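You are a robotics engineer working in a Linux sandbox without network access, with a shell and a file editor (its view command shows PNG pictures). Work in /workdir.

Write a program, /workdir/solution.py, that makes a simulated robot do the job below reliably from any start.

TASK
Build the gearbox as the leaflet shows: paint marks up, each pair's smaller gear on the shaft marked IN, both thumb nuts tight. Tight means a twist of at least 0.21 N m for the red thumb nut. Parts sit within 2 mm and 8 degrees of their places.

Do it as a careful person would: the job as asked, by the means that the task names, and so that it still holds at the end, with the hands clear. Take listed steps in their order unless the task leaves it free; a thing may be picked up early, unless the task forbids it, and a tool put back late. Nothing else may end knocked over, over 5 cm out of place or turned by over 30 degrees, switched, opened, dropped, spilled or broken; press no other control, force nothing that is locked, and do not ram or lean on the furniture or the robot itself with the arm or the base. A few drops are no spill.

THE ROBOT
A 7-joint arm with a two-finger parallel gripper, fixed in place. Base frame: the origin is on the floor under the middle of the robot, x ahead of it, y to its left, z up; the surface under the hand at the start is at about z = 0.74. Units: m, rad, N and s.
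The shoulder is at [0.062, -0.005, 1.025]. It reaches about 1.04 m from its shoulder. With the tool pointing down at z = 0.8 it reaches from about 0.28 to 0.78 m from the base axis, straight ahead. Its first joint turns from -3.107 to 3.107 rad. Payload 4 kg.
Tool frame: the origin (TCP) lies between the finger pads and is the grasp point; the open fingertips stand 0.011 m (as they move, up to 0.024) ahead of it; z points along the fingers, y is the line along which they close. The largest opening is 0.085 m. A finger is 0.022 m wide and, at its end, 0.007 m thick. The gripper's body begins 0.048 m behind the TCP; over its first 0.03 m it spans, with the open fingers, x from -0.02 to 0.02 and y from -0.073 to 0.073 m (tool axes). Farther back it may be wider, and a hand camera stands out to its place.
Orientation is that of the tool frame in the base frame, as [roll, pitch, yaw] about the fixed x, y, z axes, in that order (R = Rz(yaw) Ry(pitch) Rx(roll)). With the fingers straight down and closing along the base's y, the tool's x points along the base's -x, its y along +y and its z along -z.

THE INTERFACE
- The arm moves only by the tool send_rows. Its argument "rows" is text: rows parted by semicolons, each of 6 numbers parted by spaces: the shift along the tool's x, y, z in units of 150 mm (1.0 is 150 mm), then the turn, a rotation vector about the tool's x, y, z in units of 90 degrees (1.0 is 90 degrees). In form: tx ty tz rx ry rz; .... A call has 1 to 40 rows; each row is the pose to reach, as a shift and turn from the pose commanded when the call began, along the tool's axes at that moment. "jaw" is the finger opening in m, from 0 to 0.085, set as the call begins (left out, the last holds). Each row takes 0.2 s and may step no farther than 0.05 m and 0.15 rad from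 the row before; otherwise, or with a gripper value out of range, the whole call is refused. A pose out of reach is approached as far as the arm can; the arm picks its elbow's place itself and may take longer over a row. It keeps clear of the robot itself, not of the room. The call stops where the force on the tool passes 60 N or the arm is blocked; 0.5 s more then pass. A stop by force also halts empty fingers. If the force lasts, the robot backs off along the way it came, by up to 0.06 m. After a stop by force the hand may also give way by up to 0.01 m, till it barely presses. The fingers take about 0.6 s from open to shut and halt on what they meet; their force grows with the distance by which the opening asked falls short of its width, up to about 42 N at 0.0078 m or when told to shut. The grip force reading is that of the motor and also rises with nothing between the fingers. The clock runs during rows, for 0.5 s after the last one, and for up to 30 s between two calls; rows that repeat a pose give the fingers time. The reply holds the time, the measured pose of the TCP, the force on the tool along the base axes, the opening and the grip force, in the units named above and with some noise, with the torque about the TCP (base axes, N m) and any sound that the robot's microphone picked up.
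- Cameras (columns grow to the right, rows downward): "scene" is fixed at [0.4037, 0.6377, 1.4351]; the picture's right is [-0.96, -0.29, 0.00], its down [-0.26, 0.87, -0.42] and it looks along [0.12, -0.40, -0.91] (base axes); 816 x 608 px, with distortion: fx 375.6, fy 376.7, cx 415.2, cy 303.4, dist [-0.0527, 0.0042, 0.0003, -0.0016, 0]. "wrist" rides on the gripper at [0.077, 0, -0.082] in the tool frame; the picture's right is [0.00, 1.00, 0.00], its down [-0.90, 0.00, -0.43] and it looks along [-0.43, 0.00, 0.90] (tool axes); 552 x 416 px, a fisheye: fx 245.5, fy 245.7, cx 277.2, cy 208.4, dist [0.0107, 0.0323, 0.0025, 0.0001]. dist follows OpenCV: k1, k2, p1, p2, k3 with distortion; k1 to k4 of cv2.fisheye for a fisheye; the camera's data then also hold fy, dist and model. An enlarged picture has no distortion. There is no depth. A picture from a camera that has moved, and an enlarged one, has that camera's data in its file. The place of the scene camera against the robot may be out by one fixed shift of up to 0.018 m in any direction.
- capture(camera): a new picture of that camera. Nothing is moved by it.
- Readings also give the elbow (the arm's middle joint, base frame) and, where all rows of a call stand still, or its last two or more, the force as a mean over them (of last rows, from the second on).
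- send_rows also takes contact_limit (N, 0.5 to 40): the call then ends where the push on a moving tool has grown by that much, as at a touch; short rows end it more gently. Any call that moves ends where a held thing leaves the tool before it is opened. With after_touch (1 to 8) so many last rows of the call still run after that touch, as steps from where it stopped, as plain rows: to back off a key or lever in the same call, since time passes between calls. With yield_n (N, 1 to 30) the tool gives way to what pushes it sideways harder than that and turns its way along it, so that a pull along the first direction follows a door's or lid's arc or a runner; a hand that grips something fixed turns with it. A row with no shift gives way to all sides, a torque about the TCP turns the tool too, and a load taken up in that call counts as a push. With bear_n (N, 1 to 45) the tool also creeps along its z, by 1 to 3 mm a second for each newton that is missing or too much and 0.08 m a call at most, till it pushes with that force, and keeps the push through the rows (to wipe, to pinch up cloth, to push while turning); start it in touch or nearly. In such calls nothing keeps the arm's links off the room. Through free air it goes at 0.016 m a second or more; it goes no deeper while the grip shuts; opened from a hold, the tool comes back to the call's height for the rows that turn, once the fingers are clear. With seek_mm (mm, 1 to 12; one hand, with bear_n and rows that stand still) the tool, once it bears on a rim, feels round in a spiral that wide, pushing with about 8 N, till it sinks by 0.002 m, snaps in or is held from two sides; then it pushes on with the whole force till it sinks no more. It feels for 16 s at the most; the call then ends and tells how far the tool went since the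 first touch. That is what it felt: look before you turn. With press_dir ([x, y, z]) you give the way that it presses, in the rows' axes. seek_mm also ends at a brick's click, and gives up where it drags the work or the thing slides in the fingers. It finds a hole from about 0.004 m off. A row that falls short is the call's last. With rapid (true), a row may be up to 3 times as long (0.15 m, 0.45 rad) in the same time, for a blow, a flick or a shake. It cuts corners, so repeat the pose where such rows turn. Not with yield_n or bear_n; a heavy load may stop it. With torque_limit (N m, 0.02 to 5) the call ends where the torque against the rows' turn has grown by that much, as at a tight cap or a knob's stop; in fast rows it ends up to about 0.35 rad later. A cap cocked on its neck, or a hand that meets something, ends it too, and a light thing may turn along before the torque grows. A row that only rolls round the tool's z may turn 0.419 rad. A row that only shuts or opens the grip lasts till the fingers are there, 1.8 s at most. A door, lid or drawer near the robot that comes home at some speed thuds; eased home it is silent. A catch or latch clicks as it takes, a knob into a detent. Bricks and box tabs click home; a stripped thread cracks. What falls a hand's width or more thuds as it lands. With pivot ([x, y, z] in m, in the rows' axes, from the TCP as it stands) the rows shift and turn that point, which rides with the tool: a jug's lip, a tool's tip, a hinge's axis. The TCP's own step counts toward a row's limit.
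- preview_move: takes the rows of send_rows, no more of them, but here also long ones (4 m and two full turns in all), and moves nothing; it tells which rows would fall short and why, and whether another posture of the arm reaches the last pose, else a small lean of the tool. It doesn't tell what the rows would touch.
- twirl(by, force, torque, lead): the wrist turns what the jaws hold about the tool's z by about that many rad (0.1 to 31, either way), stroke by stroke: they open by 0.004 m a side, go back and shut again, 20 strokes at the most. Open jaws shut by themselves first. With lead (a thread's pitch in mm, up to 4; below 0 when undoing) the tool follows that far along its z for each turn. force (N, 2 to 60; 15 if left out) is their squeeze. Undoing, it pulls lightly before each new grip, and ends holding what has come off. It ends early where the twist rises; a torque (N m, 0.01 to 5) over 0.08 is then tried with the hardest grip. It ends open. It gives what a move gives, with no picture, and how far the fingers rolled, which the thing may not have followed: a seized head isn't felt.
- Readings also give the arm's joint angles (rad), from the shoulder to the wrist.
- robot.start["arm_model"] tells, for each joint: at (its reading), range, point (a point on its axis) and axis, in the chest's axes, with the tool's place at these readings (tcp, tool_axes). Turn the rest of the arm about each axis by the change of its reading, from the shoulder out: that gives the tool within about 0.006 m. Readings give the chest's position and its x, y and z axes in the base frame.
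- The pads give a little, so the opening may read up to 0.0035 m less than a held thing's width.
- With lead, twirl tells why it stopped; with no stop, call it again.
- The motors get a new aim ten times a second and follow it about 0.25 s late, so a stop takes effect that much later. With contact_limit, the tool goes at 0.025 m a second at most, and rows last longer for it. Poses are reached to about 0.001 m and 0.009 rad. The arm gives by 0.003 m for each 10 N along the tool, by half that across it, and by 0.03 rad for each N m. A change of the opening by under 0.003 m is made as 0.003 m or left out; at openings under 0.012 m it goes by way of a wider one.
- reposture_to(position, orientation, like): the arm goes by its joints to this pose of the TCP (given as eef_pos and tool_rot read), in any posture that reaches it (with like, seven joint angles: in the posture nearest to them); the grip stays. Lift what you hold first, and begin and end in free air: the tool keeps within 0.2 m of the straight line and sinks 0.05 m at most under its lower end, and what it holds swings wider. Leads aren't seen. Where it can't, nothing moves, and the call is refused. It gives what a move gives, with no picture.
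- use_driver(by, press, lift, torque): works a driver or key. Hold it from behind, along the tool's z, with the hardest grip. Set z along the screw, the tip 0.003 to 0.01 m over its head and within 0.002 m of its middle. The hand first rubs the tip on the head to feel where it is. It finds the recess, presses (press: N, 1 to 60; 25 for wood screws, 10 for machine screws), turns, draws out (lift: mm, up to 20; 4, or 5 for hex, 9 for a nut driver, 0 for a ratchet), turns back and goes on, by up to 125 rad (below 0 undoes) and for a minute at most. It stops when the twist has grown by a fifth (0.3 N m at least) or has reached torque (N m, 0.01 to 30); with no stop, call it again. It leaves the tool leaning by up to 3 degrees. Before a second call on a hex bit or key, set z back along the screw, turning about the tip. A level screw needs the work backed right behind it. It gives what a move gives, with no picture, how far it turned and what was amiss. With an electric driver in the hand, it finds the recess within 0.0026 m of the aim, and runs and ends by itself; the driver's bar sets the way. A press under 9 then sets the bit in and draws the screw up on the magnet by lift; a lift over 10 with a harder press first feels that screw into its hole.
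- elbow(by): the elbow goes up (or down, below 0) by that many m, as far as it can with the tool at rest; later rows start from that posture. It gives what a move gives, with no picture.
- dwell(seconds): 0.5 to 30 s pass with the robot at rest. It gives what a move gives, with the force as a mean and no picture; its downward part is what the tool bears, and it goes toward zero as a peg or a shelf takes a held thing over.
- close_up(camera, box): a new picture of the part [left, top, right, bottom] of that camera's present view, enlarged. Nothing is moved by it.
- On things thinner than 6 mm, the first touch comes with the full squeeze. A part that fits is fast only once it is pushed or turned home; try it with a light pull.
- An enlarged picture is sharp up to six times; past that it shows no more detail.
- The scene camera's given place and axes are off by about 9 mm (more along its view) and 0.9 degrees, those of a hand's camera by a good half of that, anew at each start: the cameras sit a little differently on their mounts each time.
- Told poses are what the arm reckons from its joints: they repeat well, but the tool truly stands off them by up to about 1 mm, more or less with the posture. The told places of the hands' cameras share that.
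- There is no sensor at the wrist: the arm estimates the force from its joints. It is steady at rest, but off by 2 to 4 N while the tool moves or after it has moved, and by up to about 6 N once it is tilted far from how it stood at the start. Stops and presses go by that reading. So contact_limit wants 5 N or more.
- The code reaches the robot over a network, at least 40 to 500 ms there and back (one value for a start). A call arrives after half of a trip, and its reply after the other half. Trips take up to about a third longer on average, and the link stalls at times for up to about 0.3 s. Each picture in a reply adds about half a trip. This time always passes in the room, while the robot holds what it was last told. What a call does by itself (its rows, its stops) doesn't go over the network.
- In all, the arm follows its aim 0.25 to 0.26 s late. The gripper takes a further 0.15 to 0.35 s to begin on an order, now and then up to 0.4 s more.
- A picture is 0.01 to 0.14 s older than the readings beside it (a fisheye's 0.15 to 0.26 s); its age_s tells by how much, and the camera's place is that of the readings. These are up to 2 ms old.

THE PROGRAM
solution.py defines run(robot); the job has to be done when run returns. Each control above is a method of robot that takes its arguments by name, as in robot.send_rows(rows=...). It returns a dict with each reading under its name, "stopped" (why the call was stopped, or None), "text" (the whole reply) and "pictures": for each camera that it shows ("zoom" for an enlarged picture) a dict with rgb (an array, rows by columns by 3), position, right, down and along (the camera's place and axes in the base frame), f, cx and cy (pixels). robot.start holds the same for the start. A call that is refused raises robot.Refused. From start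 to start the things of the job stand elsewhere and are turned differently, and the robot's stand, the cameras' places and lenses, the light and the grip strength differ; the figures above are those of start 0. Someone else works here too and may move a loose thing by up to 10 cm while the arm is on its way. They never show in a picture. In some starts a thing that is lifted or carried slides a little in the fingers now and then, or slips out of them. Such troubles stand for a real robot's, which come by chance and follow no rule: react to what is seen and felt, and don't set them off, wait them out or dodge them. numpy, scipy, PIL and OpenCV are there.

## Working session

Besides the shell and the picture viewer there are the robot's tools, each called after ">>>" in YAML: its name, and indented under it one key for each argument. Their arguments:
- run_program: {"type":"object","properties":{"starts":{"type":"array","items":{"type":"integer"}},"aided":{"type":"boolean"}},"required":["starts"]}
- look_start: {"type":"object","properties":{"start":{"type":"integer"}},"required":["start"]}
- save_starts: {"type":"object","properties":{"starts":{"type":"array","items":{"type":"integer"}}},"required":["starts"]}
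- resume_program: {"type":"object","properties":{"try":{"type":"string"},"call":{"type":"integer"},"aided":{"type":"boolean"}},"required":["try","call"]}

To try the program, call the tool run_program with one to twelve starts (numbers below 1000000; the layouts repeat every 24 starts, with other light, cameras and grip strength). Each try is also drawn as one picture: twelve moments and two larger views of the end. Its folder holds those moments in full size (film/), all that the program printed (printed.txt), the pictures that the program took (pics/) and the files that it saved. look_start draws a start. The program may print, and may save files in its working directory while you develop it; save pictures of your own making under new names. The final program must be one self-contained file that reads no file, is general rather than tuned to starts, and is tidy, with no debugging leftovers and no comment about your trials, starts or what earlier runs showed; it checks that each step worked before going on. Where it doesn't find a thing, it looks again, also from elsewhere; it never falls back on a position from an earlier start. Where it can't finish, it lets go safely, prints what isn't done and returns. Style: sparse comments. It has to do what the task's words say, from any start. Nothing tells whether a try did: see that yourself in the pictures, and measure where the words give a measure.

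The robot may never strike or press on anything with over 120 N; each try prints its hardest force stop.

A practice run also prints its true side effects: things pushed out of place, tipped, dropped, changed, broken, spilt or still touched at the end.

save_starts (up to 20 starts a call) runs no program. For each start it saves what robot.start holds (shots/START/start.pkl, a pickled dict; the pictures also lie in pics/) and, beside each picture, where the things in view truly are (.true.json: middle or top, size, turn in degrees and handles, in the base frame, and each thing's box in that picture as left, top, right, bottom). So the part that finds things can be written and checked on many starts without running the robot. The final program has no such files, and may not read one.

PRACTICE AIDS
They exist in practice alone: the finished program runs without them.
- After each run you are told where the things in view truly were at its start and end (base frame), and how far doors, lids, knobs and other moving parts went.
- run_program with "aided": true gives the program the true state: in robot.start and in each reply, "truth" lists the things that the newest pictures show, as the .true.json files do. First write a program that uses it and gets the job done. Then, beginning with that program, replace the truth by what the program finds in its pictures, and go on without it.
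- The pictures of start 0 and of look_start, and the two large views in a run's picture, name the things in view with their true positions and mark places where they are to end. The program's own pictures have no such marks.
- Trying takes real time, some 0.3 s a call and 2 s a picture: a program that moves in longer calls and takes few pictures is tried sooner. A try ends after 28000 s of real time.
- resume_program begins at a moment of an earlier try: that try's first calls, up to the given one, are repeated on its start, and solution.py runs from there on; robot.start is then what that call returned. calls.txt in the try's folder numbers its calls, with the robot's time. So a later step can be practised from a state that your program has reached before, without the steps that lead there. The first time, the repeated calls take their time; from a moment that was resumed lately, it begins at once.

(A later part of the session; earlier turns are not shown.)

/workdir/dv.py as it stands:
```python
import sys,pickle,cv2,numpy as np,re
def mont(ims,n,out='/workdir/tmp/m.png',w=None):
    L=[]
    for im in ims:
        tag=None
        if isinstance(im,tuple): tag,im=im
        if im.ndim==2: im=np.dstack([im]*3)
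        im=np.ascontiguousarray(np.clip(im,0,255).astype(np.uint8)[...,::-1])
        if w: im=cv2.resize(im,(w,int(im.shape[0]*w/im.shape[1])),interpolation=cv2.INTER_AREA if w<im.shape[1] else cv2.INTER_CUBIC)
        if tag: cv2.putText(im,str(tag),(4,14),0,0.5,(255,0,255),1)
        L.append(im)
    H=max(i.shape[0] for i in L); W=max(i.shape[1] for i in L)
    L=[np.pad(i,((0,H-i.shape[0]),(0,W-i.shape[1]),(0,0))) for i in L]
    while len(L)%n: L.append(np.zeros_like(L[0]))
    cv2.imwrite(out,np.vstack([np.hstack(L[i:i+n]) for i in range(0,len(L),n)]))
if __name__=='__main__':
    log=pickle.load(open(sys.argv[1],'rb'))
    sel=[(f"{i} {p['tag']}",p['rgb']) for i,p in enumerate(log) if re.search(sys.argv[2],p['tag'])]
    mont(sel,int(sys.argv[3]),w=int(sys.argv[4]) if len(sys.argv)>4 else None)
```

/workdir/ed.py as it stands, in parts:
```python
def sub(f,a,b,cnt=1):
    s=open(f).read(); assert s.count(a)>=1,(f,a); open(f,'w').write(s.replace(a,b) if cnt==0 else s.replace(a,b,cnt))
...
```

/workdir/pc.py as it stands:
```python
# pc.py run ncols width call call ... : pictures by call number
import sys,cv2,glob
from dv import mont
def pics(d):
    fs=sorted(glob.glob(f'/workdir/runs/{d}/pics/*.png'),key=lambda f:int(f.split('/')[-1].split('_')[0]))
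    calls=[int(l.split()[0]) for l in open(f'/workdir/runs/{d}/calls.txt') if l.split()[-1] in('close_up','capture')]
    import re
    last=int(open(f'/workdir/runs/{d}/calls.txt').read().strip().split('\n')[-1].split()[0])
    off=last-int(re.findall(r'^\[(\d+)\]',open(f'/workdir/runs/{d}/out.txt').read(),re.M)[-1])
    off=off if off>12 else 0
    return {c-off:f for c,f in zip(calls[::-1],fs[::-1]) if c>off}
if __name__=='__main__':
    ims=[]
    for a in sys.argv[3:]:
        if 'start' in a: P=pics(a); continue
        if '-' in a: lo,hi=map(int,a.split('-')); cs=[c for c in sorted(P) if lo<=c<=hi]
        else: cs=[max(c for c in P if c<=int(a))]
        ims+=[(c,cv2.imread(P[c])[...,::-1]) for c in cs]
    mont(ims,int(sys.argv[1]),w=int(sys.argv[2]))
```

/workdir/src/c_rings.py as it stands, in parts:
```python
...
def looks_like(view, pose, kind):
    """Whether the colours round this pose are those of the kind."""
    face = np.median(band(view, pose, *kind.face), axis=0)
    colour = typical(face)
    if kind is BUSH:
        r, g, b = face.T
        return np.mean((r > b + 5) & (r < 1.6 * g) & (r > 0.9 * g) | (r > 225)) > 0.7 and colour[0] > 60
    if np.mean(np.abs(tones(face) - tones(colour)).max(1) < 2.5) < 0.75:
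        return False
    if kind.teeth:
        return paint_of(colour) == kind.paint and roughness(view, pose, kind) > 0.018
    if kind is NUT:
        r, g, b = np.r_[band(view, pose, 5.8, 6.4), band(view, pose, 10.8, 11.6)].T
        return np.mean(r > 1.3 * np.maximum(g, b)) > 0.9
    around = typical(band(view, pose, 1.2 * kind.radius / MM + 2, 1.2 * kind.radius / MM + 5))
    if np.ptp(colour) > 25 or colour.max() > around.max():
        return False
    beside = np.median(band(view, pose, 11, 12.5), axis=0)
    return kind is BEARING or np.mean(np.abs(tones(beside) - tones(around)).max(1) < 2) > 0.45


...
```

```bash
cd /workdir && sed -n 1,400p src/d_job.py
```

```text
# ---------------------------------------------------------------- the job

CALIBRATION_VIEWS = [(-0.03, -0.06, 0.20, 150, 0), (0, -0.11, 0.18, 90, 0), (0.03, -0.06, 0.20, 20, 0),
                     (-0.03, -0.05, 0.22, 0, -0.15), (0.04, -0.07, 0.20, -20, 0.3), (0, -0.08, 0.26, 70, 0.2)]
NEAR_CELLS = [(0, -0.2), (-0.2, -0.24), (-0.42, -0.24), (-0.42, -0.03), (-0.38, 0.18), (-0.2, 0.1), (-0.2, -0.06),
              (0, 0.09), (0.2, -0.06), (0.24, 0.12), (0.42, 0.12), (0.42, -0.08), (0.28, -0.2)]
FAR_CELLS = [(-0.62, -0.24), (-0.62, 0), (-0.56, 0.22), (-0.3, 0.36), (0.3, 0.34),
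             (0.6, 0.15), (0.6, -0.08), (0.46, -0.28), (-0.3, -0.38)]
HAND = np.array([[x, y, -45] for x in (-20, 20) for y in (-68, -34, 0, 34, 68)]
                + [[x, y, -65] for x in (60, 100) for y in (-25, 25)]
                + [[x, y, z] for x, y in ((-40, 0), (0, -45), (0, 45)) for z in (-78, -150, -230, -310)]) * MM
MAX_SWING = 2.3
LEAST_LEAN, MOST_LEAN = -0.7, 1.0
LEANS = np.arange(0, 0.9, 0.03)


@dataclass(eq=False)
class Sighting:
    kind: Kind
    place: np.ndarray
    score: float
    eye: np.ndarray
    confirmed: bool = False
    failed: list = field(default_factory=list)


class Job:
    def __init__(self, robot):
        self.arm = Arm(robot)
        self.box = None
        self.sightings = []
        self.plate = (None, 0.0)
        self.failed_grasps = []
        self.taken_from = None
        self.built = FLOOR
        self.surveyed, self.vacated = [], []
        self.watched = self.box_seen = None

    # ------------------------------------------------------------ finding things

    def find_end_plate(self):
        for distance, bearing in product((0.58, 0.4), (0.5, 0, 1, -0.5, -1)):
            centre = at_height(SHOULDER + distance * toward(bearing), TABLE)
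            box, score = find_squares(self.arm.look_down(centre, 0.42, 0.27), centre, 0.3)
            trace('squares', score)
            if score > 0.45:
                return box
        raise Trouble('the end plate was not found')

    def calibrate(self):
        """Looks at the end plate from several sides, to learn its place and the error of the camera's mount."""
        arm, guess = self.arm, self.find_end_plate()
        views, fits = [], []
        for x, y, z, heading, lean in CALIBRATION_VIEWS:
            arm.over(reachable(Pose(guess([x, y, z]), pointing_down(guess.yaw + math.radians(heading)) @ turn(lean * Y))))
            views.append(arm.zoom(guess(BOX_CORNERS), 0.01))
            fits.append(fit_end_plate(views[-1], guess))
        fits = [edges for edges in fits if edges]
        if len(fits) < 3:
            return False
        arm.mount, box, error = solve_mount(fits, guess)
        for reach in (2.5 * MM, MM):
            for view in views:
                view.eye = view.told.nudged(arm.mount)
            arm.mount, box, error = solve_mount([Edges(v, box, end_plate_outline(v, box), reach) for v in views], box)
        self.box = level(box.p, box.yaw)
        trace('mount', arm.mount, box.p, math.degrees(box.yaw), box.tilt, error, len(fits))
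        return error < 0.8

    def find_box_again(self):
        """Measures the end plate anew, in case it was moved."""
        arm = self.arm
        guess, score = find_squares(arm.look_down(self.box.p, 0.42, 0.2), self.box.p, 0.22)
        if score < 0.35:
            return
        views = []
        for x, y, z, heading, lean in CALIBRATION_VIEWS[:3]:
            arm.over(reachable(Pose(guess([x, y, z + 0.02]), pointing_down(guess.yaw + math.radians(heading)) @ turn(lean * Y))))
            views.append(arm.zoom(guess(BOX_CORNERS), 0.01))
        box, _ = clearest(views, [pose for more in np.radians(np.arange(-4, 5))
                                  for pose in shifted(level(at_height(guess.p, self.box.p[2]), guess.yaw + more), 6 * MM, MM)],
                          BASE_OUTLINE[::2], MM)
        box, found = fit(views, box, end_plate_outline, (2 * MM, 1.2 * MM, MM), (0.01, 0.01, 0, 0, 0, 0.05))
        trace(' box again', self.box.local(box.p) / MM, box.yaw - self.box.yaw, score, share_of(found, box))
        if share_of(found, box) > 0.4:
            self.box = box

    def overview(self, point, aside=0.0):
        return self.arm.look_down(point, 0.4, 0.165, aside, jaw=0.085)

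    def watch(self):
        """Keeps a picture of the gearbox as it stands, and measures it anew if it has moved."""
        for _ in range(2):
            point = self.box([0, -0.02, 0])
            self.watched = (point, self.overview(point))
            box, found = fit([self.watched[1]], self.box, BASE_OUTLINE, (3 * MM, 1.5 * MM), (0.01, 0.01, 0, 0, 0, 0.05))
            self.box_seen = self.box_seen or box
            trace(' watch', self.box.local(box.p) / MM, box.yaw - self.box.yaw, share_of(found, box))
            if share_of(found, box) > 0.4 and np.linalg.norm(box(BOX_CORNERS) - self.box_seen(BOX_CORNERS), axis=1).max() < MM:
                return
            self.find_box_again()
            self.box_seen = None

    def scan(self, point, aside=0.0):
        """Notes the loose parts round a point; gives the picture."""
        view = self.overview(point, aside)
        plate = find_plate(view, at_height(point, TABLE + 0.024), 0.22)
        if plate[1] > max(self.plate[1], 0.45):
            self.plate = plate
        for centre in ring_centres(view, at_height(point, TABLE + 0.014), 0.22)[:25]:
            if self.on_base(centre):
                continue
            found = identify(view, centre)
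            if not found or found[2] < 0.6:
                continue
            new = Sighting(found[0], found[1].p, found[2], view.eye.p)
            for old in [old for old in self.sightings if apart(old.place, new.place) < 6 * MM]:
                self.sightings.remove(old)
                new.confirmed |= old.kind is new.kind and (old.confirmed or apart(old.eye, new.eye) > 0.05)
            self.sightings.append(new)
        return view

    def candidates(self, kind):
        loose = [s for s in self.sightings if s.kind is kind and not self.on_plate(s.place)]
        return sorted(loose, key=lambda s: -s.score - 0.3 * s.confirmed)

    def on_plate(self, place):
        plate = self.plate[0]
        return plate is not None and (np.abs(plate.local(place)[:2]) < PLATE_HALF).all()

    def on_base(self, place, margin=0.0):
        return (np.abs(self.box.local(place)[:2]) - margin < [0.11, 0.06]).all()

    def search(self, found):
        for x, y in NEAR_CELLS + FAR_CELLS:
            if (x, y) == FAR_CELLS[0] and not found() and self.plate[0] and self.built < PILLAR_TOP:
                self.lay_plate_aside()
            if found():
                return
            self.scan(self.box([x, y, 0]))

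    def locate(self, kind):
        """A loose part of this kind, with a close picture of it from above."""
        for _ in range(8):
            self.search(lambda: self.candidates(kind))
            if not self.candidates(kind):
                break
            part = self.candidates(kind)[0]
            if not part.confirmed:
                # A drawing on the leaflet does not keep its place when seen from elsewhere.
                sides = np.cross(Z, toward(azimuth(part.place)))
                self.scan(part.place, -math.copysign(0.06, (part.eye - part.place) @ sides))
                self.sightings = [s for s in self.sightings if s is not part]
                continue
            for aside in (0, 0.07):
                view = self.arm.look_down(part.place, 0.285, 0.07, aside)
                for centre in ring_centres(view, at_height(part.place, TABLE + 0.014), 0.05)[:4]:
                    found = identify(view, centre)
                    if found and found[0] is kind and found[2] > 0.5:
                        part.place = slid(view, found[1].p, part.place[2])
                        return part, view
            trace('not there', kind.name, part.place)
            self.sightings.remove(part)
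            self.scan(part.place)
        raise Trouble(f'no {kind.name} was found')

    # ------------------------------------------------------------ picking up

    def gearbox_points(self):
        """Points on the rods and on what is built so far."""
        rods = [(-PILLAR_X, 9, 9), (-SHAFT_X, 6, 22), (SHAFT_X, 6, 29), (PILLAR_X, 9, 9)]
        points = [circle((low if z < self.built else high) * MM, z, x, 10)[:, 0]
                  for x, high, low in rods for z in np.linspace(FLOOR + 5 * MM, SHAFT_TOP, 12)]
        if self.built > PILLAR_TOP:
            points += [rectangle(*PLATE_HALF, 0, (14, 4), z * Z)[:, 0] for z in np.linspace(FLOOR, PLATE_TOP, 7)]
        return self.box(np.concatenate(points))

    def crowding(self, tool, opening, gearbox):
        """How near the hand comes to the table, to the gearbox and to the leaflet that leans behind it."""
        x, y, z = self.box.local(tool(HAND)).T
        into_leaflet = np.minimum(y - 0.13 - 0.55 * z, 0.33 - np.abs(x))
        cost = max(into_leaflet.max(), 0) / 0.04 + max(0.006 - z.min(), 0) / 0.002
        if apart(tool.p, self.box.p) > 0.35:
            return cost
        gap = distance_to_hand(tool.local(gearbox), opening)
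        return cost + (max(4 * MM - gap, 0) / MM) ** 2 + math.exp(-gap / 0.015)

    def grasps(self, view, kind, top, leans):
        """Ways to take the part by its sides, as cost, heading, lean and opening, the best first."""
        ground, edges = clutter(view, kind, top)
        if top[2] - kind.height > TABLE + 0.016 and self.on_base(top):
            edges = 0 * edges
        options, gearbox = [], self.gearbox_points()
        for swing in np.radians(np.arange(-130, 131, 5)):
            heading = azimuth(top) + swing
            costs = [(2 * (lean - leans[0]) + self.crowding(tool, 2 * kind.radius + 7 * MM, gearbox), lean)
                     for lean in leans for tool in [ring_grasp(kind, top, heading, lean)]
                     if NEAREST_WRIST < stretch(tool.p + 0.035 * Z, tool.R) < ARM_SPAN]
            if not costs:
                continue
            cost, lean = min(costs)
            cost += 0.05 * abs(swing) + 0.15 * math.sin(heading - self.box.yaw) ** 2 + 2 * lean * max(abs(swing) - 1.2, 0)
            x, y, _ = np.moveaxis(level(top, heading).local(ground), -1, 0)
            for gap, narrow in ((4.5 * MM, 0), (2.5 * MM, 0.4)):
                off = np.maximum(np.abs(x + 4 * MM * math.sin(lean)) - 0.011, np.abs(np.abs(y) - kind.radius - gap - 3.5 * MM) - 3.5 * MM)
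                in_the_way = 20 * edges[off < MM].mean() + 4 * edges[off < 5 * MM].mean()
                options.append((cost + narrow + in_the_way, heading, lean, 2 * (kind.radius + gap)))
        return sorted(option for option in options if option[0] < 6)

    def touching(self, point, way):
        """The freest pose with the shut fingertips on the point, to be moved on by the way given."""
        gearbox, tools = self.gearbox_points(), []
        for swing, side, lean in product(np.linspace(-2, 2, 11), np.linspace(-2.4, 2.4, 13), np.arange(0, 1.1, 0.15)):
            axes = turn(lean * np.cross(toward(azimuth(point) + side), Z)) @ pointing_down(azimuth(point) + swing)
            tool = fingertips_on(point, axes)
            if all(NEAREST_WRIST < stretch(tool.p + shift, axes) < ARM_SPAN for shift in (0.03 * Z, way)):
                tools.append((lean * (1 + 0.3 * abs(side)) + 0.1 * abs(swing) + self.crowding(tool, 0, gearbox), tool))
        cost, tool = min(tools, key=lambda item: item[0], default=(math.inf, None))
        trace(' touching', cost)
        if cost > 8:
            raise Trouble('a part lies where the hand cannot get at it')
        return tool

    def shove(self, view, kind, pose):
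        """Drags a part into the open, off what it leans on or out of a corner, with the fingertips on its top."""
        arm, middle, up = self.arm, pose[:3], pose[3:] * math.copysign(1, pose[5])
        ground, edges = clutter(view, kind, middle + kind.height / 2 * Z)
        outward = np.sign(self.box.local(middle)[1]) * self.box.R[:, 1] * self.on_base(middle)

        def trouble(way):
            beyond = np.linalg.norm(ground - middle - 0.022 * way, axis=2) < kind.radius + 0.01
            return 10 * edges[beyond].mean() - way @ (3 * up + 12 * outward)

        way = 0.022 * min(toward(np.arange(24) * math.tau / 24), key=trouble)
        tool = self.touching(middle + (kind.height / 2 if up[2] > 0.5 else kind.radius) * Z, way)
        trace('SHOVE', kind.name, pose, way, tool.tilt)
        arm.over(tool.moved(0.025 * Z), jaw=0.0)
        arm.line(tool.moved(-5 * MM * Z), 3 * MM, contact_limit=6)
        arm.line(arm.aim.moved(way), 2 * MM, bear_n=7, press_dir=list(-Z @ arm.aim.R))
        trace(' shoved', (arm.pose.p - tool.p) / MM, arm.force, arm.reply['stopped'])
        arm.aim = arm.pose
        arm.rise(tool.p[2] + 0.03)

    def pick(self, kind):
        """Takes up a part; gives its pose in the tool's frame, or None."""
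        arm = self.arm
        part, above = self.locate(kind)
        options = [o for o in self.grasps(above, kind, part.place, LEANS) if all(abs(math.sin(o[1] - h)) > 0.25 for h in part.failed)]
        if not options or len(part.failed) >= 2:
            self.shove(above, kind, np.r_[part.place - kind.height / 2 * Z, Z])
            part.failed.clear()
            return None
        cost, heading, lean, opening = options[0]
        trace('grasp', kind.name, part.place, cost, math.degrees(wrap(heading - azimuth(part.place))), lean, opening)
        arm.over(ring_grasp(kind, part.place, heading, lean).moved(0.035 * Z), jaw=opening)
        pose, share = fit_loose([above, arm.zoom(part.place, kind.radius + 6 * MM)], kind, part.place)
        trace(' fit', pose.p, turn_of(pose.R), share)
        if share > 0.4 and self.take(ring_grasp(kind, pose.p, heading, lean), 2 * kind.radius):
            self.sightings.remove(part)
            self.vacated.append((pose.p, kind.radius))
            grip = arm.pose.inverse() @ level(pose.p, heading)
            return Pose(grip.p * [1, 0, 1], grip.R)
        part.failed.append(heading)
        return None

    def take(self, tool, width):
        """Goes down to the pose and shuts the fingers; tells whether they hold a thing of that width."""
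        arm, opening = self.arm, self.arm.opening
        if not arm.lower(tool):
            return False
        arm.wait(jaw=width - 10 * MM)
        trace(' shut', arm.opening, arm.reply['finger_force'], arm.force)
        if not arm.holds(width):
            arm.wait(2, jaw=opening)
            return False
        self.taken_from = (arm.pose, width)
        return True

    def let_go(self, width):
        self.arm.wait(2, jaw=width + 10 * MM)
        self.taken_from = None

    def put_back(self):
        """Sets down what the fingers hold where it came from."""
        if self.taken_from and self.arm.holds(self.taken_from[1]):
            tool, width = self.taken_from
            self.arm.over(tool.moved(0.02 * Z), SAFE + 0.02)
            self.arm.line(tool, 4 * MM, contact_limit=8)
            self.let_go(width)

    # ------------------------------------------------------------ parts that have fallen

    def find_fallen(self, kind, near):
        """The pose of a part that was not there at the survey, and a close picture from above; or None."""
        for cell in sorted([self.watched] + self.surveyed, key=lambda cell: apart(cell[0], near)):
            point, before = cell
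            for density, place in newcomers(self.overview(point), before, point, kind, self.vacated)[:4]:
                if any(apart(place, s.place) < s.kind.radius for s in self.sightings):
                    continue
                if cell is not self.watched and self.on_base(place, 0.04):
                    continue
                views = [self.arm.look_down(place, 0.28, 0.055, *way) for way in ((0.13, 0.06), (-0.13, 0.06), (0, 0))]
                score, pose = fit_fallen(views, kind, place)
                trace('FALLEN', kind.name, place, score, pose, self.box.local(pose[:3]) / MM)
                if score + min(density, 0.2) > 0.52:
                    return pose, views[-1]
        return None

    def take_fallen(self, kind, pose, view, failed):
        """Takes up a part however it lies; gives its pose in the tool's frame, or None."""
        top = pose[:3] + kind.height / 2 * Z
        overturned = kind.under and pose[5] < -0.5
        options = [o for o in self.grasps(view, kind, top, [MOST_LEAN]) if o[0] < 2] if overturned else []
        options = [o for o in options + self.grasps(view, kind, top, LEANS) if abs(pose[3:] @ toward(o[1] + math.pi / 2)) < 0.12
                   and all(abs(math.sin(o[1] - heading)) > 0.25 for heading in failed)]
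        if not options or len(failed) >= 2:
            self.shove(view, kind, pose)
            failed.clear()
            return None
        cost, heading, lean, opening = options[0]
        trace(' fallen grasp', cost, math.degrees(wrap(heading - azimuth(top))), lean, opening)
        tool = ring_grasp(kind, top, heading, lean)
        self.arm.over(tool.moved(0.035 * Z), jaw=opening)
        if not self.take(tool, 2 * kind.radius):
            failed.append(heading)
            return None
        failed.clear()
        return self.arm.pose.inverse() @ part_pose(kind, pose)

    def set_down(self, kind, grip):
        """Lays the held part on a free spot before the gearbox, turned paint up as far as the hand can lean."""
        arm, width = self.arm, 2 * kind.radius
        spots = plane_grid(level(self.box([0, -0.13, -BASE_TOP]), self.box.yaw), 0.06, 0.02, 0.02).reshape(-1, 3)
        spot = min(spots, key=lambda spot: edge_map(self.watched[1], plane_grid(level(spot), 0.045, 0.045, MM / 2)).mean()
                   + 0.1 * apart(spot, spots.mean(0)))
        lean = math.atan2(grip.R[0, 2], -grip.R[2, 2])
        if not kind.under or abs(lean) > 2.4:
            lean = (lean - LEAST_LEAN) % math.pi + LEAST_LEAN
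        if not LEAST_LEAN - 1.1 < lean < MOST_LEAN + 1.1:
            # A part that cannot be turned far enough in one go is stood squarely on its edge.
            lean -= math.copysign(math.pi / 2 + 0.02, lean)
        heading = azimuth(spot) + math.copysign(math.pi / 2, swing_and_lean(arm.aim)[0])
        tool = Pose(spot, pointing_down(heading) @ turn(np.clip(lean, LEAST_LEAN, MOST_LEAN) * Y))
        load = np.r_[grip(kind.hull), [[x, 0, tip_length(width)] for x in (-0.011, 0.011)]]
        tool = tool.moved(spot - at_height(tool(load).mean(0), tool(load)[:, 2].min()))
        if self.carry(tool.moved(0.025 * Z), load, arm.opening):
            arm.line(tool.moved(-4 * MM * Z), 3 * MM, contact_limit=6)
        trace(' set down', lean, (arm.pose.p - tool.p) / MM, arm.opening, arm.reply['joint angles'], arm.reply['stopped'])
        part = arm.pose @ grip
        self.let_go(width)
        arm.rise(arm.aim.p[2] + 0.04)
        return part

    def recover(self, kind, near):
        """Finds a part that has fallen and, step by step, gets it to lie flat and paint up in the open."""
        failed, left = [], None
        for _ in range(10):
            found = self.find_fallen(kind, near)
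            if not found:
                return
            pose, view = found
            near = pose[:3]
            if kind.under and left and abs(pose[5]) < 0.5 and pose[3:] @ left.R[:, 2] < -0.8:
                pose[3:] *= -1
            if abs(pose[5]) > 0.988:
                pose[3:] = np.sign(pose[5]) * Z if kind.under else Z
            if pose[5] == 1 and near[2] - kind.height / 2 < TABLE + 7 * MM and not self.on_base(near):
                self.sightings.append(Sighting(kind, at_height(near, TABLE + kind.height + 2 * MM), 2.0, near, True))
                return
            grip = self.take_fallen(kind, pose, view, failed)
            if grip:
                left = self.set_down(kind, grip)
                near = left.p

    # ------------------------------------------------------------ carrying

    def terrain(self, points):
        """For each point, a height above which it is clear of what stands on the table."""
        x, y, _ = self.box.local(points).T
        zones = [(0.027, True),
                 (0.033, (abs(x) < 0.125) & (abs(y) < 0.075)),
                 (0.141, (abs(x) < 0.12) & (abs(y) < 0.042)),
                 (np.minimum((y - 0.14) / 0.55, 0.29), abs(x) < 0.32)]
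        if self.plate[0]:
            zones.append((0.047, (np.abs(self.plate[0].local(points)[:, :2]) < PLATE_HALF + 0.02).all(1)))
        return TABLE + np.max([np.broadcast_to(height * inside, x.shape) for height, inside in zones], 0)

    def hover(self, pose, body):
        """The height at which the hand, in this pose otherwise, is just clear."""
        return pose.p[2] + (self.terrain(pose(body)) - pose(body)[:, 2]).max()

    def carry(self, goal, load, width, then=()):
        """Takes the load to the goal, low and in front of the gearbox so that it cannot fall far; tells whether it is still held."""
        arm, body = self.arm, np.concatenate([HAND, load])
        start, end = (pose.at(TABLE + 0.05) for pose in (arm.aim, goal))
        x = self.box.local(goal.p)[0]
        side = np.sign(self.box.local(start.p)[0] - x)
        gates = [(x + 0.06 * side, -0.09), (x, -0.1)]
```

```bash
cd /workdir && sed -n 400,750p src/d_job.py; cat src/z_debug.py mk.sh ev.sh ed.py
```

```text
        gates = [(x + 0.06 * side, -0.09), (x, -0.1)]
        corners = [(0.16 * side, -0.09), (0.2 * side, -0.12)]
        routes = []
        for way in [[]] + [[gate] for gate in gates] + [[corner, gate] for corner in corners for gate in gates]:
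            poses = [start] + sweep(start, end, [at_height(self.box([*place, 0]), start.p[2]) for place in way], 0.044)
            poses = [reachable(pose.at(z)) for pose, z in zip(poses, maximum_filter([self.hover(pose, body) for pose in poses], 3))]
            poses = [arm.aim] + poses + [goal]
            rows = [pose for a, b in zip(poses, poses[1:]) for pose in straight(a, b, 0.048)]
            places = self.box.local(np.array([pose(load.mean(0)) for pose in rows]))
            routes.append((np.sum(1 + 10 * places[:, 2] + 3 * (np.abs(places[:, :2]) < [0.11, 0.055]).all(1)), rows))
        rows = min(routes, key=lambda route: route[0])[1]
        trace(' route', np.round((np.array([pose.p[2] for pose in rows]) - TABLE) / MM).astype(int).tolist())
        if not arm.send(rows + list(then)):
            arm.wait(2)
        return arm.holds(width)

    def facing(self, grip, goal):
        """Of the two ways along the goal's x, the one to which the hand turns the sooner."""
        now = swing_and_lean(self.arm.aim)[0]

        def trouble(yaw):
            tool = level(goal.p, yaw) @ grip.inverse()
            swing = swing_and_lean(tool)[0]
            return abs(swing - now) + 10 * (abs(swing) > MAX_SWING or stretch(tool.p, tool.R) > ARM_SPAN - 0.01)

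        return min((goal.yaw, goal.yaw + math.pi), key=trouble)

    # ------------------------------------------------------------ putting on

    def rod(self, x, z):
        return self.box([x, 0, z])

    def thread(self, kind, grip, x, low, force):
        """Lowers the held part onto a rod, as far as the palm allows, and lets go; tells whether it went on."""
        arm, top, width = self.arm, rod_top(x), 2 * kind.radius
        yaw = self.facing(grip, self.box.moved(0.15 * Z))
        for attempt, miss in enumerate(np.array([0, 0, 2, -2, 4, -4]) * MM):
            deepest = top + 0.012 - grip.inverse()(PALM)[:, 2].min()
            above, below = (level(self.rod(x + miss, z), yaw) @ grip.inverse() for z in (top + kind.height + 4 * MM, max(low, deepest)))
            entered = above.moved(-8 * MM * Z)
            if attempt:
                arm.line(above)
            elif not self.carry(above, grip(kind.hull), width, [above, entered]):
                return False
            trace(' entered', (arm.pose.p - entered.p) / MM, arm.force)
            if attempt or arm.pose.p[2] < entered.p[2] + 2 * MM:
                arm.line(below, 4 * MM, contact_limit=force)
            part = self.box.local((arm.pose @ grip).p)
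            trace(' lowered', (part - [x, 0, top]) / MM, (arm.pose.p - below.p) / MM, (arm.reply['stopped'] or '')[:50], arm.force)
            if not arm.holds(width):
                return False
            if top - part[2] + kind.height > (3.5 if kind is NUT else 11) * MM:
                self.let_go(width)
                return True
            arm.line(above.moved(4 * MM * Z))
            if attempt == 1:
                self.find_box_again()
                arm.over(level(self.rod(x, top + kind.height + 8 * MM), yaw) @ grip.inverse())
            if not arm.holds(width):
                return False
            view = arm.zoom((arm.pose @ grip).p, kind.radius + 8 * MM)
            held, share = fit_held(view, kind, view.tool @ grip)
            trace(' HELD', ((view.tool.inverse() @ held).p - grip.p) / MM, turn_of(grip.R.T @ view.tool.R.T @ held.R), share)
            grip = view.tool.inverse() @ held if share > 0.4 else grip
        return False

    def excess(self, kind, x, seat):
        """How far the part on this rod stands over its seat, or None if it is not seen there."""
        for side in (0.7, -0.7, 1.3):
            heading = self.box.yaw + side
            place = self.rod(x, SHAFT_TOP + 0.05) + 0.025 * toward(heading)
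            self.arm.over(Pose(place, pointing_down(heading)), place[2])
            view = self.arm.zoom(self.rod(x, seat + 4 * MM), kind.radius + 0.012)
            poses = [level(self.rod(x, seat + rise), heading) for rise in np.arange(-4, 16, 0.5) * MM]
            outline = kind.outline()
            outline = outline[outline[:, 1, 0] > -0.6]
            pose, score = clearest([view], [p for pose in poses for p in shifted(pose, 0.4 * MM, 0.4 * MM)], outline, 0.4 * MM)
            colour = typical(np.roll(band(view, pose, *kind.face), 12, 1)[:, :24])
            trace(' seat', kind.name, (self.box.local(pose.p) - [x, 0, seat]) / MM, score, colour)
            if score > 0.48 and (paint_of(colour) == kind.paint if kind.paint else colour.max() < 58):
                return self.box.local(pose.p)[2] - seat
        return None

    def put_on(self, kind, x, seat, clearance, force=14):
        """Fetches a part and leaves it on the rod at x; gives how far its top stands over the seat."""
        arm, width = self.arm, 2 * kind.radius
        self.watch()
        for _ in range(12):
            grip = self.pick(kind)
            if not grip:
                trace('AGAIN', kind.name)
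                continue
            threaded, excess = self.thread(kind, grip, x, seat + clearance, force), None
            if not threaded and arm.opening > width - 8.5 * MM:
                trace('STILL HELD', kind.name, arm.pose.p, arm.opening)
                self.set_down(kind, grip)
            place = arm.pose.p
            if not threaded:
                trace('LOST', kind.name, place, self.box.local(place) / MM, arm.opening)
                arm.rise(SAFE, jaw=width + 10 * MM)
            if apart(place, self.rod(x, 0)) < 0.05:
                excess = self.excess(kind, x, seat)
            if threaded and excess is None:
                self.find_box_again()
                excess = self.excess(kind, x, seat)
            if excess is not None:
                return excess
            self.recover(kind, place)
        raise Trouble(f'the {kind.name} could not be put on')

    def settle(self, kind, x, top, way):
        """Rubs a part that hangs on its shaft from the side, so that it turns and drops."""
        arm = self.arm
        axes = pointing_down(self.box.yaw + math.pi / 2) @ turn(0.5 * Y)
        tool = fingertips_on(self.box([x, -max(0.75 * kind.radius, 9 * MM), top - (3 * MM if kind.teeth else 0)]), axes)
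        trace('SETTLE', kind.name)
        arm.over(tool.nudged([0, 0, -0.03, 0, 0, 0]), jaw=0.0)
        arm.line(tool.moved(-2 * MM * Z), 2 * MM, contact_limit=6)
        arm.line(arm.aim.moved(self.box.R @ [5 * MM * way, 0, -MM]), MM)
        arm.line(tool.nudged([0, 0, -0.06, 0, 0, 0]))

    def stack(self, kind, x, seat, clearance):
        excess = self.put_on(kind, x, seat, clearance)
        for way in (1, -1, 1):
            if excess is not None and excess > 4.2 * MM:
                self.settle(kind, x, seat + excess, way)
                excess = self.excess(kind, x, seat)
        if excess is None or excess > 4.2 * MM:
            raise Trouble(f'the {kind.name} does not go down its shaft')

    def press_bearing(self, x):
        arm = self.arm
        self.put_on(BEARING, x, BEARING_TOP, PLATE_TOP + BEARING.height + MM - BEARING_TOP)
        for force in (20, 30, 40):
            press = Pose(self.rod(x, BEARING_TOP + tip_length(0.018)), pointing_down(self.box.yaw))
            arm.over(press.moved(0.014 * Z), press.p[2] + 0.025, jaw=0.018)
            arm.line(press.moved(-0.012 * Z), 1.5 * MM, contact_limit=force)
            felt = arm.pose.p[2] - press.p[2]
            trace(' pressed', felt / MM, arm.force, arm.opening, (arm.reply['stopped'] or '')[:50])
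            arm.line(press.moved(0.02 * Z))
            if felt < MM and self.excess(BEARING, x, BEARING_TOP) is not None:
                return
        raise Trouble('a ball bearing is not home')

    def tighten_nut(self, x):
        """Runs the nut down; it is tight when it sits low and the twist rises twice in a row."""
        arm, seat = self.arm, PLATE_TOP + NUT.height
        excess, stops = self.put_on(NUT, x, seat, 0, force=6), 0
        for _ in range(10):
            tool = ring_grasp(NUT, self.rod(x, seat + max(excess, 0)), self.box.yaw, 0)
            arm.over(tool.moved(0.015 * Z), tool.p[2] + 0.03, jaw=2 * NUT.radius + 10 * MM)
            arm.line(tool, 3 * MM, contact_limit=8)
            wrist = arm.reply['joint angles'][6]
            arm.special('twirl', by=22, lead=1.0, torque=0.3, force=20)
            stops = stops + 1 if 'twist' in (arm.reply['stopped'] or '') else 0
            trace(' twirl', stops, arm.reply['fingers rolled'], (arm.pose.p - tool.p) / MM, arm.reply['joint angles'][6] - wrist)
            arm.roll(arm.reply['joint angles'][6] - wrist)
            excess = self.excess(NUT, x, seat)
            if excess is None:
                raise Trouble('a thumb nut is not on its stud')
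            if stops >= 2 and excess < stops * MM:
                return
        raise Trouble('a thumb nut is not tight')

    # ------------------------------------------------------------ the bearing plate

    def locate_plate(self):
        for _ in range(4):
            self.search(lambda: self.plate[0] is not None)
            if self.plate[0] is None:
                break
            place, self.plate = self.plate[0].p, (None, 0.0)
            views = [self.arm.look_down(place, 0.32, 0.115, aside) for aside in (-0.07, 0.07)]
            plate, score = find_plate(views[1], place, 0.05)
            if score > 0.45:
                poses = [level(slid(views[1], plate.p, z), plate.yaw) for z in TABLE + np.arange(10, 40) * MM]
                plate, _ = clearest(views, poses, PLATE_HOLES[:80], MM)
                plate, found = fit(views, plate, PLATE_OUTLINE, (4 * MM, 3 * MM, 2 * MM, MM), (0.02, 0.02, 0.02, 0.3, 0.3, 0.3))
                trace('plate', plate.p, turn_of(level(plate.p, plate.yaw).R.T @ plate.R), math.degrees(plate.yaw), score, share_of(found, plate))
                if share_of(found, plate) > 0.5:
                    self.plate = (plate, score)
                    return plate, views[1]
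            self.scan(place)
        raise Trouble('the bearing plate was not found')

    def plate_grasps(self, view, plate):
        ground = plane_grid(plate.moved(-6 * MM * Z), 0.08, 0.05, MM / 2)
        edges, (x, y, _) = edge_map(view, ground), np.moveaxis(plate.local(ground), -1, 0)
        options, gearbox = [], self.gearbox_points()
        for end in (plate, plate.nudged([0, 0, 0, 0, 0, math.pi])):
            swing = abs(wrap(end.yaw - azimuth(end.p)))
            for along in np.arange(-50, 51, 10) * MM if swing < MAX_SWING else []:
                middle = plate.local(end(along * X))[0]
                clutter = edges[(np.abs(x - middle) < 0.014) & (np.abs(np.abs(y) - 0.033) < 7 * MM)].mean()
                clutter += sum(apart(end(along * X), place) < 0.015 for place in self.failed_grasps)
                for lean, roll in product(np.arange(0, 0.8, 0.05), np.arange(-0.45, 0.46, 0.05)):
                    tool = plate_grasp(end, along, lean, roll)
                    if stretch(tool.p + 0.035 * Z, tool.R) < ARM_SPAN:
                        cost = 3 * clutter + 30 * abs(along) + lean + 5 * abs(roll) + 0.1 * swing + self.crowding(tool, 0.056, gearbox)
                        options.append((cost, end, (along, lean, roll)))
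        return sorted(options, key=lambda option: option[0])

    def pick_plate(self):
        arm = self.arm
        plate, view = self.locate_plate()
        options = self.plate_grasps(view, plate)
        if not options:
            raise Trouble('the bearing plate is out of reach')
        cost, plate, (along, lean, roll) = options[0]
        trace('plate grasp', cost, along, lean, roll)
        tool = plate_grasp(plate, along, lean, roll)
        arm.over(tool.moved(0.035 * Z), jaw=0.056)
        view = arm.zoom(plate([[-0.035, 0, 0], [0.09, 0, 0]]), 0.02)
        plate, found = fit([view], plate, PLATE_OUTLINE, (2 * MM, MM), (0.01, 0.01, 0.0003, 0.001, 0.001, 0.05))
        trace(' refit', plate.p, share_of(found, plate))
        if share_of(found, plate) < 0.35 or not self.take(plate_grasp(plate, along, lean, roll), 2 * PLATE_HALF[1]):
            self.failed_grasps.append(plate(along * X))
            return None
        self.plate = (None, 0.0)
        grip = arm.pose.inverse() @ plate
        return Pose(grip.p * [1, 0, 1], turn(-lean * Y) @ pointing_down(0))

    def lay_plate_aside(self):
        """Takes the bearing plate to a free place before the gearbox, as it may cover a part."""
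        arm, place, point = self.arm, self.plate[0].p, self.box([0, -0.14, PLATE_THICK - BASE_TOP])
        if apart(place, point) < 0.06:
            return
        view = self.overview(point)
        spot = min((level(pose.p, self.box.yaw + more) for pose in shifted(level(point, self.box.yaw), 0.03, 0.01) for more in (-0.2, 0, 0.2)),
                   key=lambda spot: edge_map(view, plane_grid(spot.at(TABLE), 0.11, 0.04, MM / 2)).mean() + 0.1 * self.box.local(spot.p)[1])
        grip = self.pick_plate() or self.pick_plate() or self.pick_plate()
        if grip:
            tool = level(spot.p, self.facing(grip, spot)) @ grip.inverse()
            if self.carry(tool.moved(0.03 * Z), grip(PLATE_HULL), 2 * PLATE_HALF[1]):
                arm.line(tool.moved(-3 * MM * Z), 3 * MM, contact_limit=8)
            trace('PLATE ASIDE', self.box.local(spot.p) / MM, (arm.pose.p - tool.p) / MM, arm.opening)
            self.let_go(2 * PLATE_HALF[1])
            self.scan(arm.pose.p)
        self.surveyed = [(point, self.scan(point) if apart(point, place) < 0.3 or apart(point, spot.p) < 0.3 else view)
                         for point, view in self.surveyed]
        self.watch()

    def plate_in_hand(self, grip):
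        view = self.arm.zoom((self.arm.pose @ grip)([[-0.035, 0, 0], [0.1, 0, 0]]), 0.025)
        guess = view.tool @ grip
        poses = [guess.nudged([x, 0, z, 0, pitch, 0]) for x in np.arange(-12, 12.1, 0.8) * MM for z in np.arange(-6, 5, 2) * MM
                 for pitch in np.arange(-0.24, 0.25, 0.02)]
        plate, score = clearest([view], poses, PLATE_OUTLINE[::2], 0.8 * MM)
        plate, found = fit([view], plate, PLATE_OUTLINE, (2 * MM, MM, 0.7 * MM), (0.01, 0.01, 0.002, 0.005, 0.05, 0.05))
        new = view.tool.inverse() @ plate
        trace(' held', (new.p - grip.p) / MM, turn_of(grip.R.T @ new.R), score, share_of(found, plate))
        return new if share_of(found, plate) > 0.35 else grip

    def fit_plate(self, grip):
        """Lowers the held plate over the rods onto the pillars and lets go; tells whether it is there."""
        arm, width, yaw = self.arm, 2 * PLATE_HALF[1], self.facing(grip, self.box.moved(0.15 * Z))
        for attempt, miss in enumerate(np.array([0, 0, 0, 1.5, -1.5]) * MM):
            if attempt == 2:
                self.find_box_again()
            grip = self.plate_in_hand(grip) if attempt else grip
            home = level(self.rod(miss, PLATE_TOP), yaw)
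            above = home.moved((SHAFT_TOP - PILLAR_TOP + 4 * MM) * Z) @ grip.inverse()
            if attempt:
                arm.over(above, above.p[2] + 5 * MM)
            elif not self.carry(above, grip(PLATE_HULL), width):
                return False
            arm.line(home.moved(-2 * MM * Z) @ grip.inverse(), 3 * MM, contact_limit=12)
            trace(' lowered', home.local((arm.pose @ grip).p) / MM, turn_of(home.R.T @ (arm.pose @ grip).R), (arm.reply['stopped'] or '')[:50], arm.force)
            if not arm.holds(width):
                return False
            if home.local((arm.pose @ grip).p)[2] < 6 * MM:
                self.let_go(width)
                return True
            arm.line(above.moved(5 * MM * Z), 0.01)
        self.put_back()
        return False

    def plate_excess(self):
        """How far each end of the plate stands over its pillar, or None if it is not seen on the rods."""
        home = level(self.rod(0, PLATE_TOP), self.box.yaw)
        self.arm.over(Pose(self.box([0.0, -0.045, SHAFT_TOP + 0.13]), pointing_down(self.box.yaw + 1.4)))
        view = self.arm.zoom(home([[-0.1, 0, 0], [0.1, 0, 0]]), 0.02)
        poses = [home.nudged([0, 0, z, 0, pitch, 0]) for z in np.arange(0, 24) * MM for pitch in np.arange(-0.16, 0.17, 0.01)]
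        plate, _ = clearest([view], poses, PLATE_OUTLINE[::2], MM)
        plate, found = fit([view], plate, PLATE_OUTLINE, (2 * MM, MM), (0.002, 0.002, 0.01, 0.05, 0.05, 0.01))
        trace(' plate seat', home.local(plate.p) / MM, turn_of(home.R.T @ plate.R), share_of(found, plate))
        return home.local(plate([[-PILLAR_X, 0, 0], [PILLAR_X, 0, 0]]))[:, 2] if share_of(found, plate) > 0.5 else None

    def mount_plate(self):
        arm = self.arm
        self.watch()
        for _ in range(8):
            grip = self.pick_plate()
            if grip:
                if self.fit_plate(grip):
                    break
                place = arm.pose.p
                trace('LOST plate', place, arm.opening)
                arm.rise(SAFE, jaw=0.056)
                if apart(place, self.box.p) < 0.07 and self.plate_excess() is not None:
                    break
                self.scan(place)
            trace('AGAIN plate')
        else:
            raise Trouble('the bearing plate could not be put on')
        for _ in range(4):
            excess = self.plate_excess()
            if excess is None or excess.max() < 3 * MM:
                return
            press = fingertips_on(self.rod((-0.055, 0.055)[excess.argmax()], PLATE_TOP), pointing_down(self.box.yaw))
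            arm.over(press.moved((excess.max() + 0.01) * Z), jaw=0.0)
            arm.line(press.moved(-3 * MM * Z), 2 * MM, contact_limit=12)
        raise Trouble('the bearing plate does not sit on its pillars')

    def survey(self):
        points = [self.box([x, y, 0]) for x, y in NEAR_CELLS]
        self.surveyed = [(point, self.scan(point)) for point in points]
        for s in self.sightings: trace('seen', s.kind.name, s.place, s.score, s.confirmed)
        trace('plate', self.plate[0] and self.plate[0].p, self.plate[1])

    def run(self):
        self.arm.unfold()
        if not (self.calibrate() or self.calibrate()):
            raise Trouble('the end plate could not be measured')
        self.survey()
        seat = FLOOR
        for first, second in [(BUSH, BUSH)] + PAIRS + [(SPACER, SPACER)]:
            seat += first.height
            self.stack(first, -SHAFT_X, seat, 2 * MM)
            self.built = seat
            self.stack(second, SHAFT_X, seat, (10 if second.teeth else 2) * MM)
        self.mount_plate()
        self.built = PLATE_TOP
        for x in (-SHAFT_X, SHAFT_X):
            self.press_bearing(x)
        for x in (-PILLAR_X, PILLAR_X):
            self.tighten_nut(x)
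        trace('DONE')


def run(robot):
    job = Job(robot)
    try:
        job.run()
    except (Trouble, robot.Refused) as trouble:
        print('Not done:', trouble)
        trace('TROUBLE', trouble)
        job.put_back()
    job.arm.rise(1.05)


_out = open('out.txt', 'w')
_count = [0]
def trace(*a):
    def f(x):
        if isinstance(x, np.ndarray): return np.array2string(x, precision=4 if np.abs(x).max() < 1.5 else 1, suppress_small=True)
        if isinstance(x, (float, np.floating)): return f'{x:.4g}'
        return str(x)
    if a: _out.write(f'[{_count[0]}] ' + ' '.join(f(x) for x in a) + '\n'); _out.flush()
class _Proxy:
    def __init__(self, robot):
        self._r = robot
        self.start = robot.start
        if 'wrist' not in robot.start.get('pictures', {}) or 'eef_pos' not in robot.start:
            self.start = dict(robot.dwell(seconds=0.5)); self.start['pictures'] = robot.capture(camera='wrist')['pictures']; _count[0] += 2
    def __getattr__(self, n):
        v = getattr(self._r, n)
        if n in ('start', 'Refused'): return v
        def call(**k):
            r = v(**k); _count[0] += 1
            if r.get('stopped') and not k.get('contact_limit'): trace('STOP', n, r['stopped'])
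            q = r.get('joint angles')
            if q and (r['elbow'][2] < 0.95 or abs(q[2]) > 1.3 or abs(q[6]) > 3.0): trace('POSTURE', q, r['elbow'][2])
            t = r.get('text', '')
            for line in t.split('\n'):
                if 'sound' in line.lower() or 'heard' in line.lower(): trace('SOUND', line)
            return r
        return call
_run = run
def run(robot):
    _run(_Proxy(robot))
    trace('END')
#!/bin/bash
cd /workdir
if [ "$1" = final ]; then cat src/[a-m]_*.py | grep -v 'trace(' > solution.py; else cat src/[a-m]_*.py src/z_debug.py $1 > solution.py; fi
python3 -m py_compile solution.py
#!/bin/bash
for d in runs/$1*; do echo "== $d"; grep -E "STOP|LOST|AGAIN|SHOVE|SETTLE|ASIDE|TROUBLE|DONE|NOT SEEN|not there|SOUND|box again|STRAY|UNFOLD|POSTURE|HELD|FALLEN|TRUTH|DROP|set down|fallen grasp|shoved|fresh" $d/out.txt | grep -v twirl | sed 's/; the commanded pose.*//' | cut -c1-170; done
def sub(f,a,b,cnt=1):
    s=open(f).read(); assert s.count(a)>=1,(f,a); open(f,'w').write(s.replace(a,b) if cnt==0 else s.replace(a,b,cnt))
def between(f,a,b,new):
    s=open(f).read(); i=s.index(a); j=s.index(b,i) if b else len(s); open(f,'w').write(s[:i]+new+s[j:])
A='src/a_core.py'; B='src/b_gearbox.py'; C='src/c_rings.py'; D='src/d_job.py'
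```

```bash
cd /workdir && cat d10.py; cat dev.py | head -60; ls runs | tail -30
```

```text
# recall of scan() over the survey pictures of past runs
from dev import *
from multiprocessing import Pool
K={k.name:k for k in GEARS+[BUSH,SPACER,BEARING,NUT]}
kind_of=lambda n:K.get(n.replace(' marked','').replace('small ball','ball').replace('red thumb','thumb'))
def surveys():
    for d in sorted(os.listdir('runs')):
        if d<'017': continue
        try: L=open(f'runs/{d}/out.txt').read()
        except: continue
        m=re.search(r'^\[(\d+)\] seen',L,re.M); m0=re.findall(r'^\[(\d+)\] mount',L,re.M)
        if m and m0 and int(m[1])-int(m0[-1])>=8 and open(f'runs/{d}/calls.txt').read().split()[0] in '01': yield d,int(m0[-1]),int(m[1])
def one(a):
    d,lo,hi=a; r=Run(d); s=int(d.split('start')[1]); T=[(kind_of(t['name']),np.array(t['centre'])) for t in truth_of(s) if kind_of(t['name'])]
    out=[]
    for c in [c for c in sorted(r.P) if lo<c<=hi]:
        v=r.view(c); ctr=slid(v,v.eye(0.3*Z),TABLE+.014)
        found=[identify(v,p) for p in ring_centres(v,ctr,.22)[:25] if not (np.abs(r.box.local(p)[:2])<[.11,.06]).all()]
        found=[(f[0].name,f[1].p,float(f[2])) for f in found if f and f[2]>=.6]
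        for i,(k,p) in enumerate(T):
            top=p+k.height/2*Z
            if not v.shows(top+circle(32*MM,-5*MM)[:,0]).all(): continue
            hit=[f for f in found if apart(f[1],p)<.008]
            col=None
            if k in (SPACER,BUSH,BEARING):
                kk=BEARING if k is BEARING else SPACER
                pose,sc=clearest([v],shifted(level(top),4*MM,MM/2),k.outline(24),.6*MM)
                col=(typical(band(v,pose,*kk.face)),typical(band(v,pose,1.2*kk.radius/MM+2,1.2*kk.radius/MM+5)),float(sc))
            out.append((d,c,i,k.name,hit[0][0] if hit else None,col))
        for f in found:
            if all(apart(f[1],p)>.008 for _,p in T): out.append((d,c,-1,'none',f[0],(r.box.local(f[1])/MM).round(),f[2]))
    return out
if __name__=='__main__':
    S=list(surveys()); print(len(S))
    with Pool(2) as p: R=sum(p.map(one,S,1),[])
    pickle.dump(R,open('tmp/recall.pkl','wb'))
    from collections import Counter,defaultdict
    C=defaultdict(Counter); per=defaultdict(list)
    for r in R:
        C[r[3]][r[4]]+=1
        if r[2]>=0: per[r[0],r[2],r[3]].append(r[4]==r[3])
    for k in sorted(C): print(k,dict(C[k]))
    print('weak',[(k,sum(v),len(v)) for k,v in per.items() if sum(v)<=len(v)/2])
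import glob,pickle,sys,json,os
for f in sorted(glob.glob('/workdir/src/[a-m]_*.py')): exec(compile(open(f).read(),f,'exec'))
from dv import mont
np.set_printoptions(precision=4,suppress=True,linewidth=160)
def dots(view,P,im=None,col=(255,0,0),r=0):
    im=view.image.astype(np.uint8).copy() if im is None else im
    for u,v in view.pixels(np.atleast_2d(P)):
        if 0<=u<im.shape[1]-1 and 0<=v<im.shape[0]-1: cv2.circle(im,(int(round(u)),int(round(v))),r,col,-1)
    return im
def loadpic(f):
    f=f[:-4] if f.endswith('.png') else f
    p=json.load(open(f+'.json')); p['rgb']=cv2.imread(f+'.png')[...,::-1].copy(); return p
def loadlog(d):
    log=pickle.load(open(f'/workdir/runs/{d}/log.pkl','rb'))
    c=[p for p in log if p['tag']=='cal_result'][0]
    return log,c['mount'],Pose(c['p'],c['R'])
def truth_of(s):
    s=s%24
    T=json.load(open(f'/workdir/shots/{s}/pics/000_scene.true.json'))['things']
    for t in json.load(open(f'/workdir/shots/{s}/pics/000_wrist.true.json'))['things']:
        if not any(apart(t['centre'],u['centre'])<.005 for u in T): T.append(t)
    return T
def trace(*a): print(*a)
import re
from pc import pics as _pics
def nums(s): return np.array([float(x) for x in re.findall(r'-?\d+\.?\d*(?:e-?\d+)?',s)])
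class Run:
    def __init__(s,d):
        s.d=d; s.P=_pics(d); s.lines=open(f'/workdir/runs/{d}/out.txt').read().split('\n')
        m=[l for l in s.lines if '] mount' in l][-1]; v=nums(m.split('mount')[1]); s.mount=v[:6]; s.box=level(v[6:9],math.radians(v[9]))
    def view(s,c): return View(loadpic(s.P[max(k for k in s.P if k<=c)]),s.mount)
    def grasps(s):
        K={k.name:k for k in GEARS+[BUSH,SPACER,BEARING,NUT]}
        for l in s.lines:
            m=re.match(r'\[(\d+)\] grasp ([a-z ]+) \[(.*?)\]',l)
            if m: yield int(m[1]),K[m[2]],nums(m[3])
018_start28
018_start30
019_start28
019_start30
020_start0
020_start5
021_start0
021_start5
022_start10
022_start11
022_start8
022_start9
023_start11
024_start11
025_start11
025_start28
026_start5
027_start0
028_start10
028_start13
029_start4
029_start6
030_start4
031_start14
031_start7
032_start14
033_start14
033_start15
033_start16
033_start17
```

```bash
cd /workdir && cat > p.py <<'E'
from ed import *
sub(C,"if np.ptp(colour) > 25 or colour.max() > around.max():","if np.ptp(colour) > 0.45 * colour.max() + 5 or colour.max() > 0.82 * around.max():")
sub('d10.py',"if d<'017': continue","if d<'017' or d[:3] in ('020','021'): continue")
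E
python3 p.py && time python3 d10.py 2>&1 | cut -c1-600
```

```text
26
ball bearing {'ball bearing': 6}
black spacer {'black spacer': 129, None: 4}
bronze bush {'bronze bush': 109, None: 4}
large blue gear {'large blue gear': 66, None: 2}
large green gear {'large green gear': 38, None: 3}
large red gear {'large red gear': 46, None: 6}
large yellow gear {'large yellow gear': 49}
none {'ball bearing': 131, 'thumb nut': 83, 'black spacer': 2, 'bronze bush': 7}
small blue gear {'small blue gear': 62, None: 2}
small green gear {'small green gear': 50}
small red gear {'small red gear': 56, None: 3}
small yellow gear {'small yellow gear': 49, None: 3}
white gear {'white gear': 110, None: 1}
weak [(('018_start30', 7, 'large green gear'), 1, 2), (('019_start30', 7, 'large green gear'), 1, 2), (('022_start10', 4, 'small yellow gear'), 1, 2), (('022_start10', 3, 'large red gear'), 1, 2), (('028_start10', 4, 'small yellow gear'), 1, 2), (('028_start10', 3, 'large red gear'), 1, 2), (('029_start6', 7, 'large green gear'), 1, 2), (('029_start6', 11, 'white gear'), 1, 2), (('031_start7', 4, 'small yellow gear'), 1, 2), (('031_start7', 13, 'black spacer'), 1, 2), (('033_start16', 1, 'bronze bush'), 1, 2)]
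real	0m39.439s
user	1m12.205s
sys	0m5.372s
```

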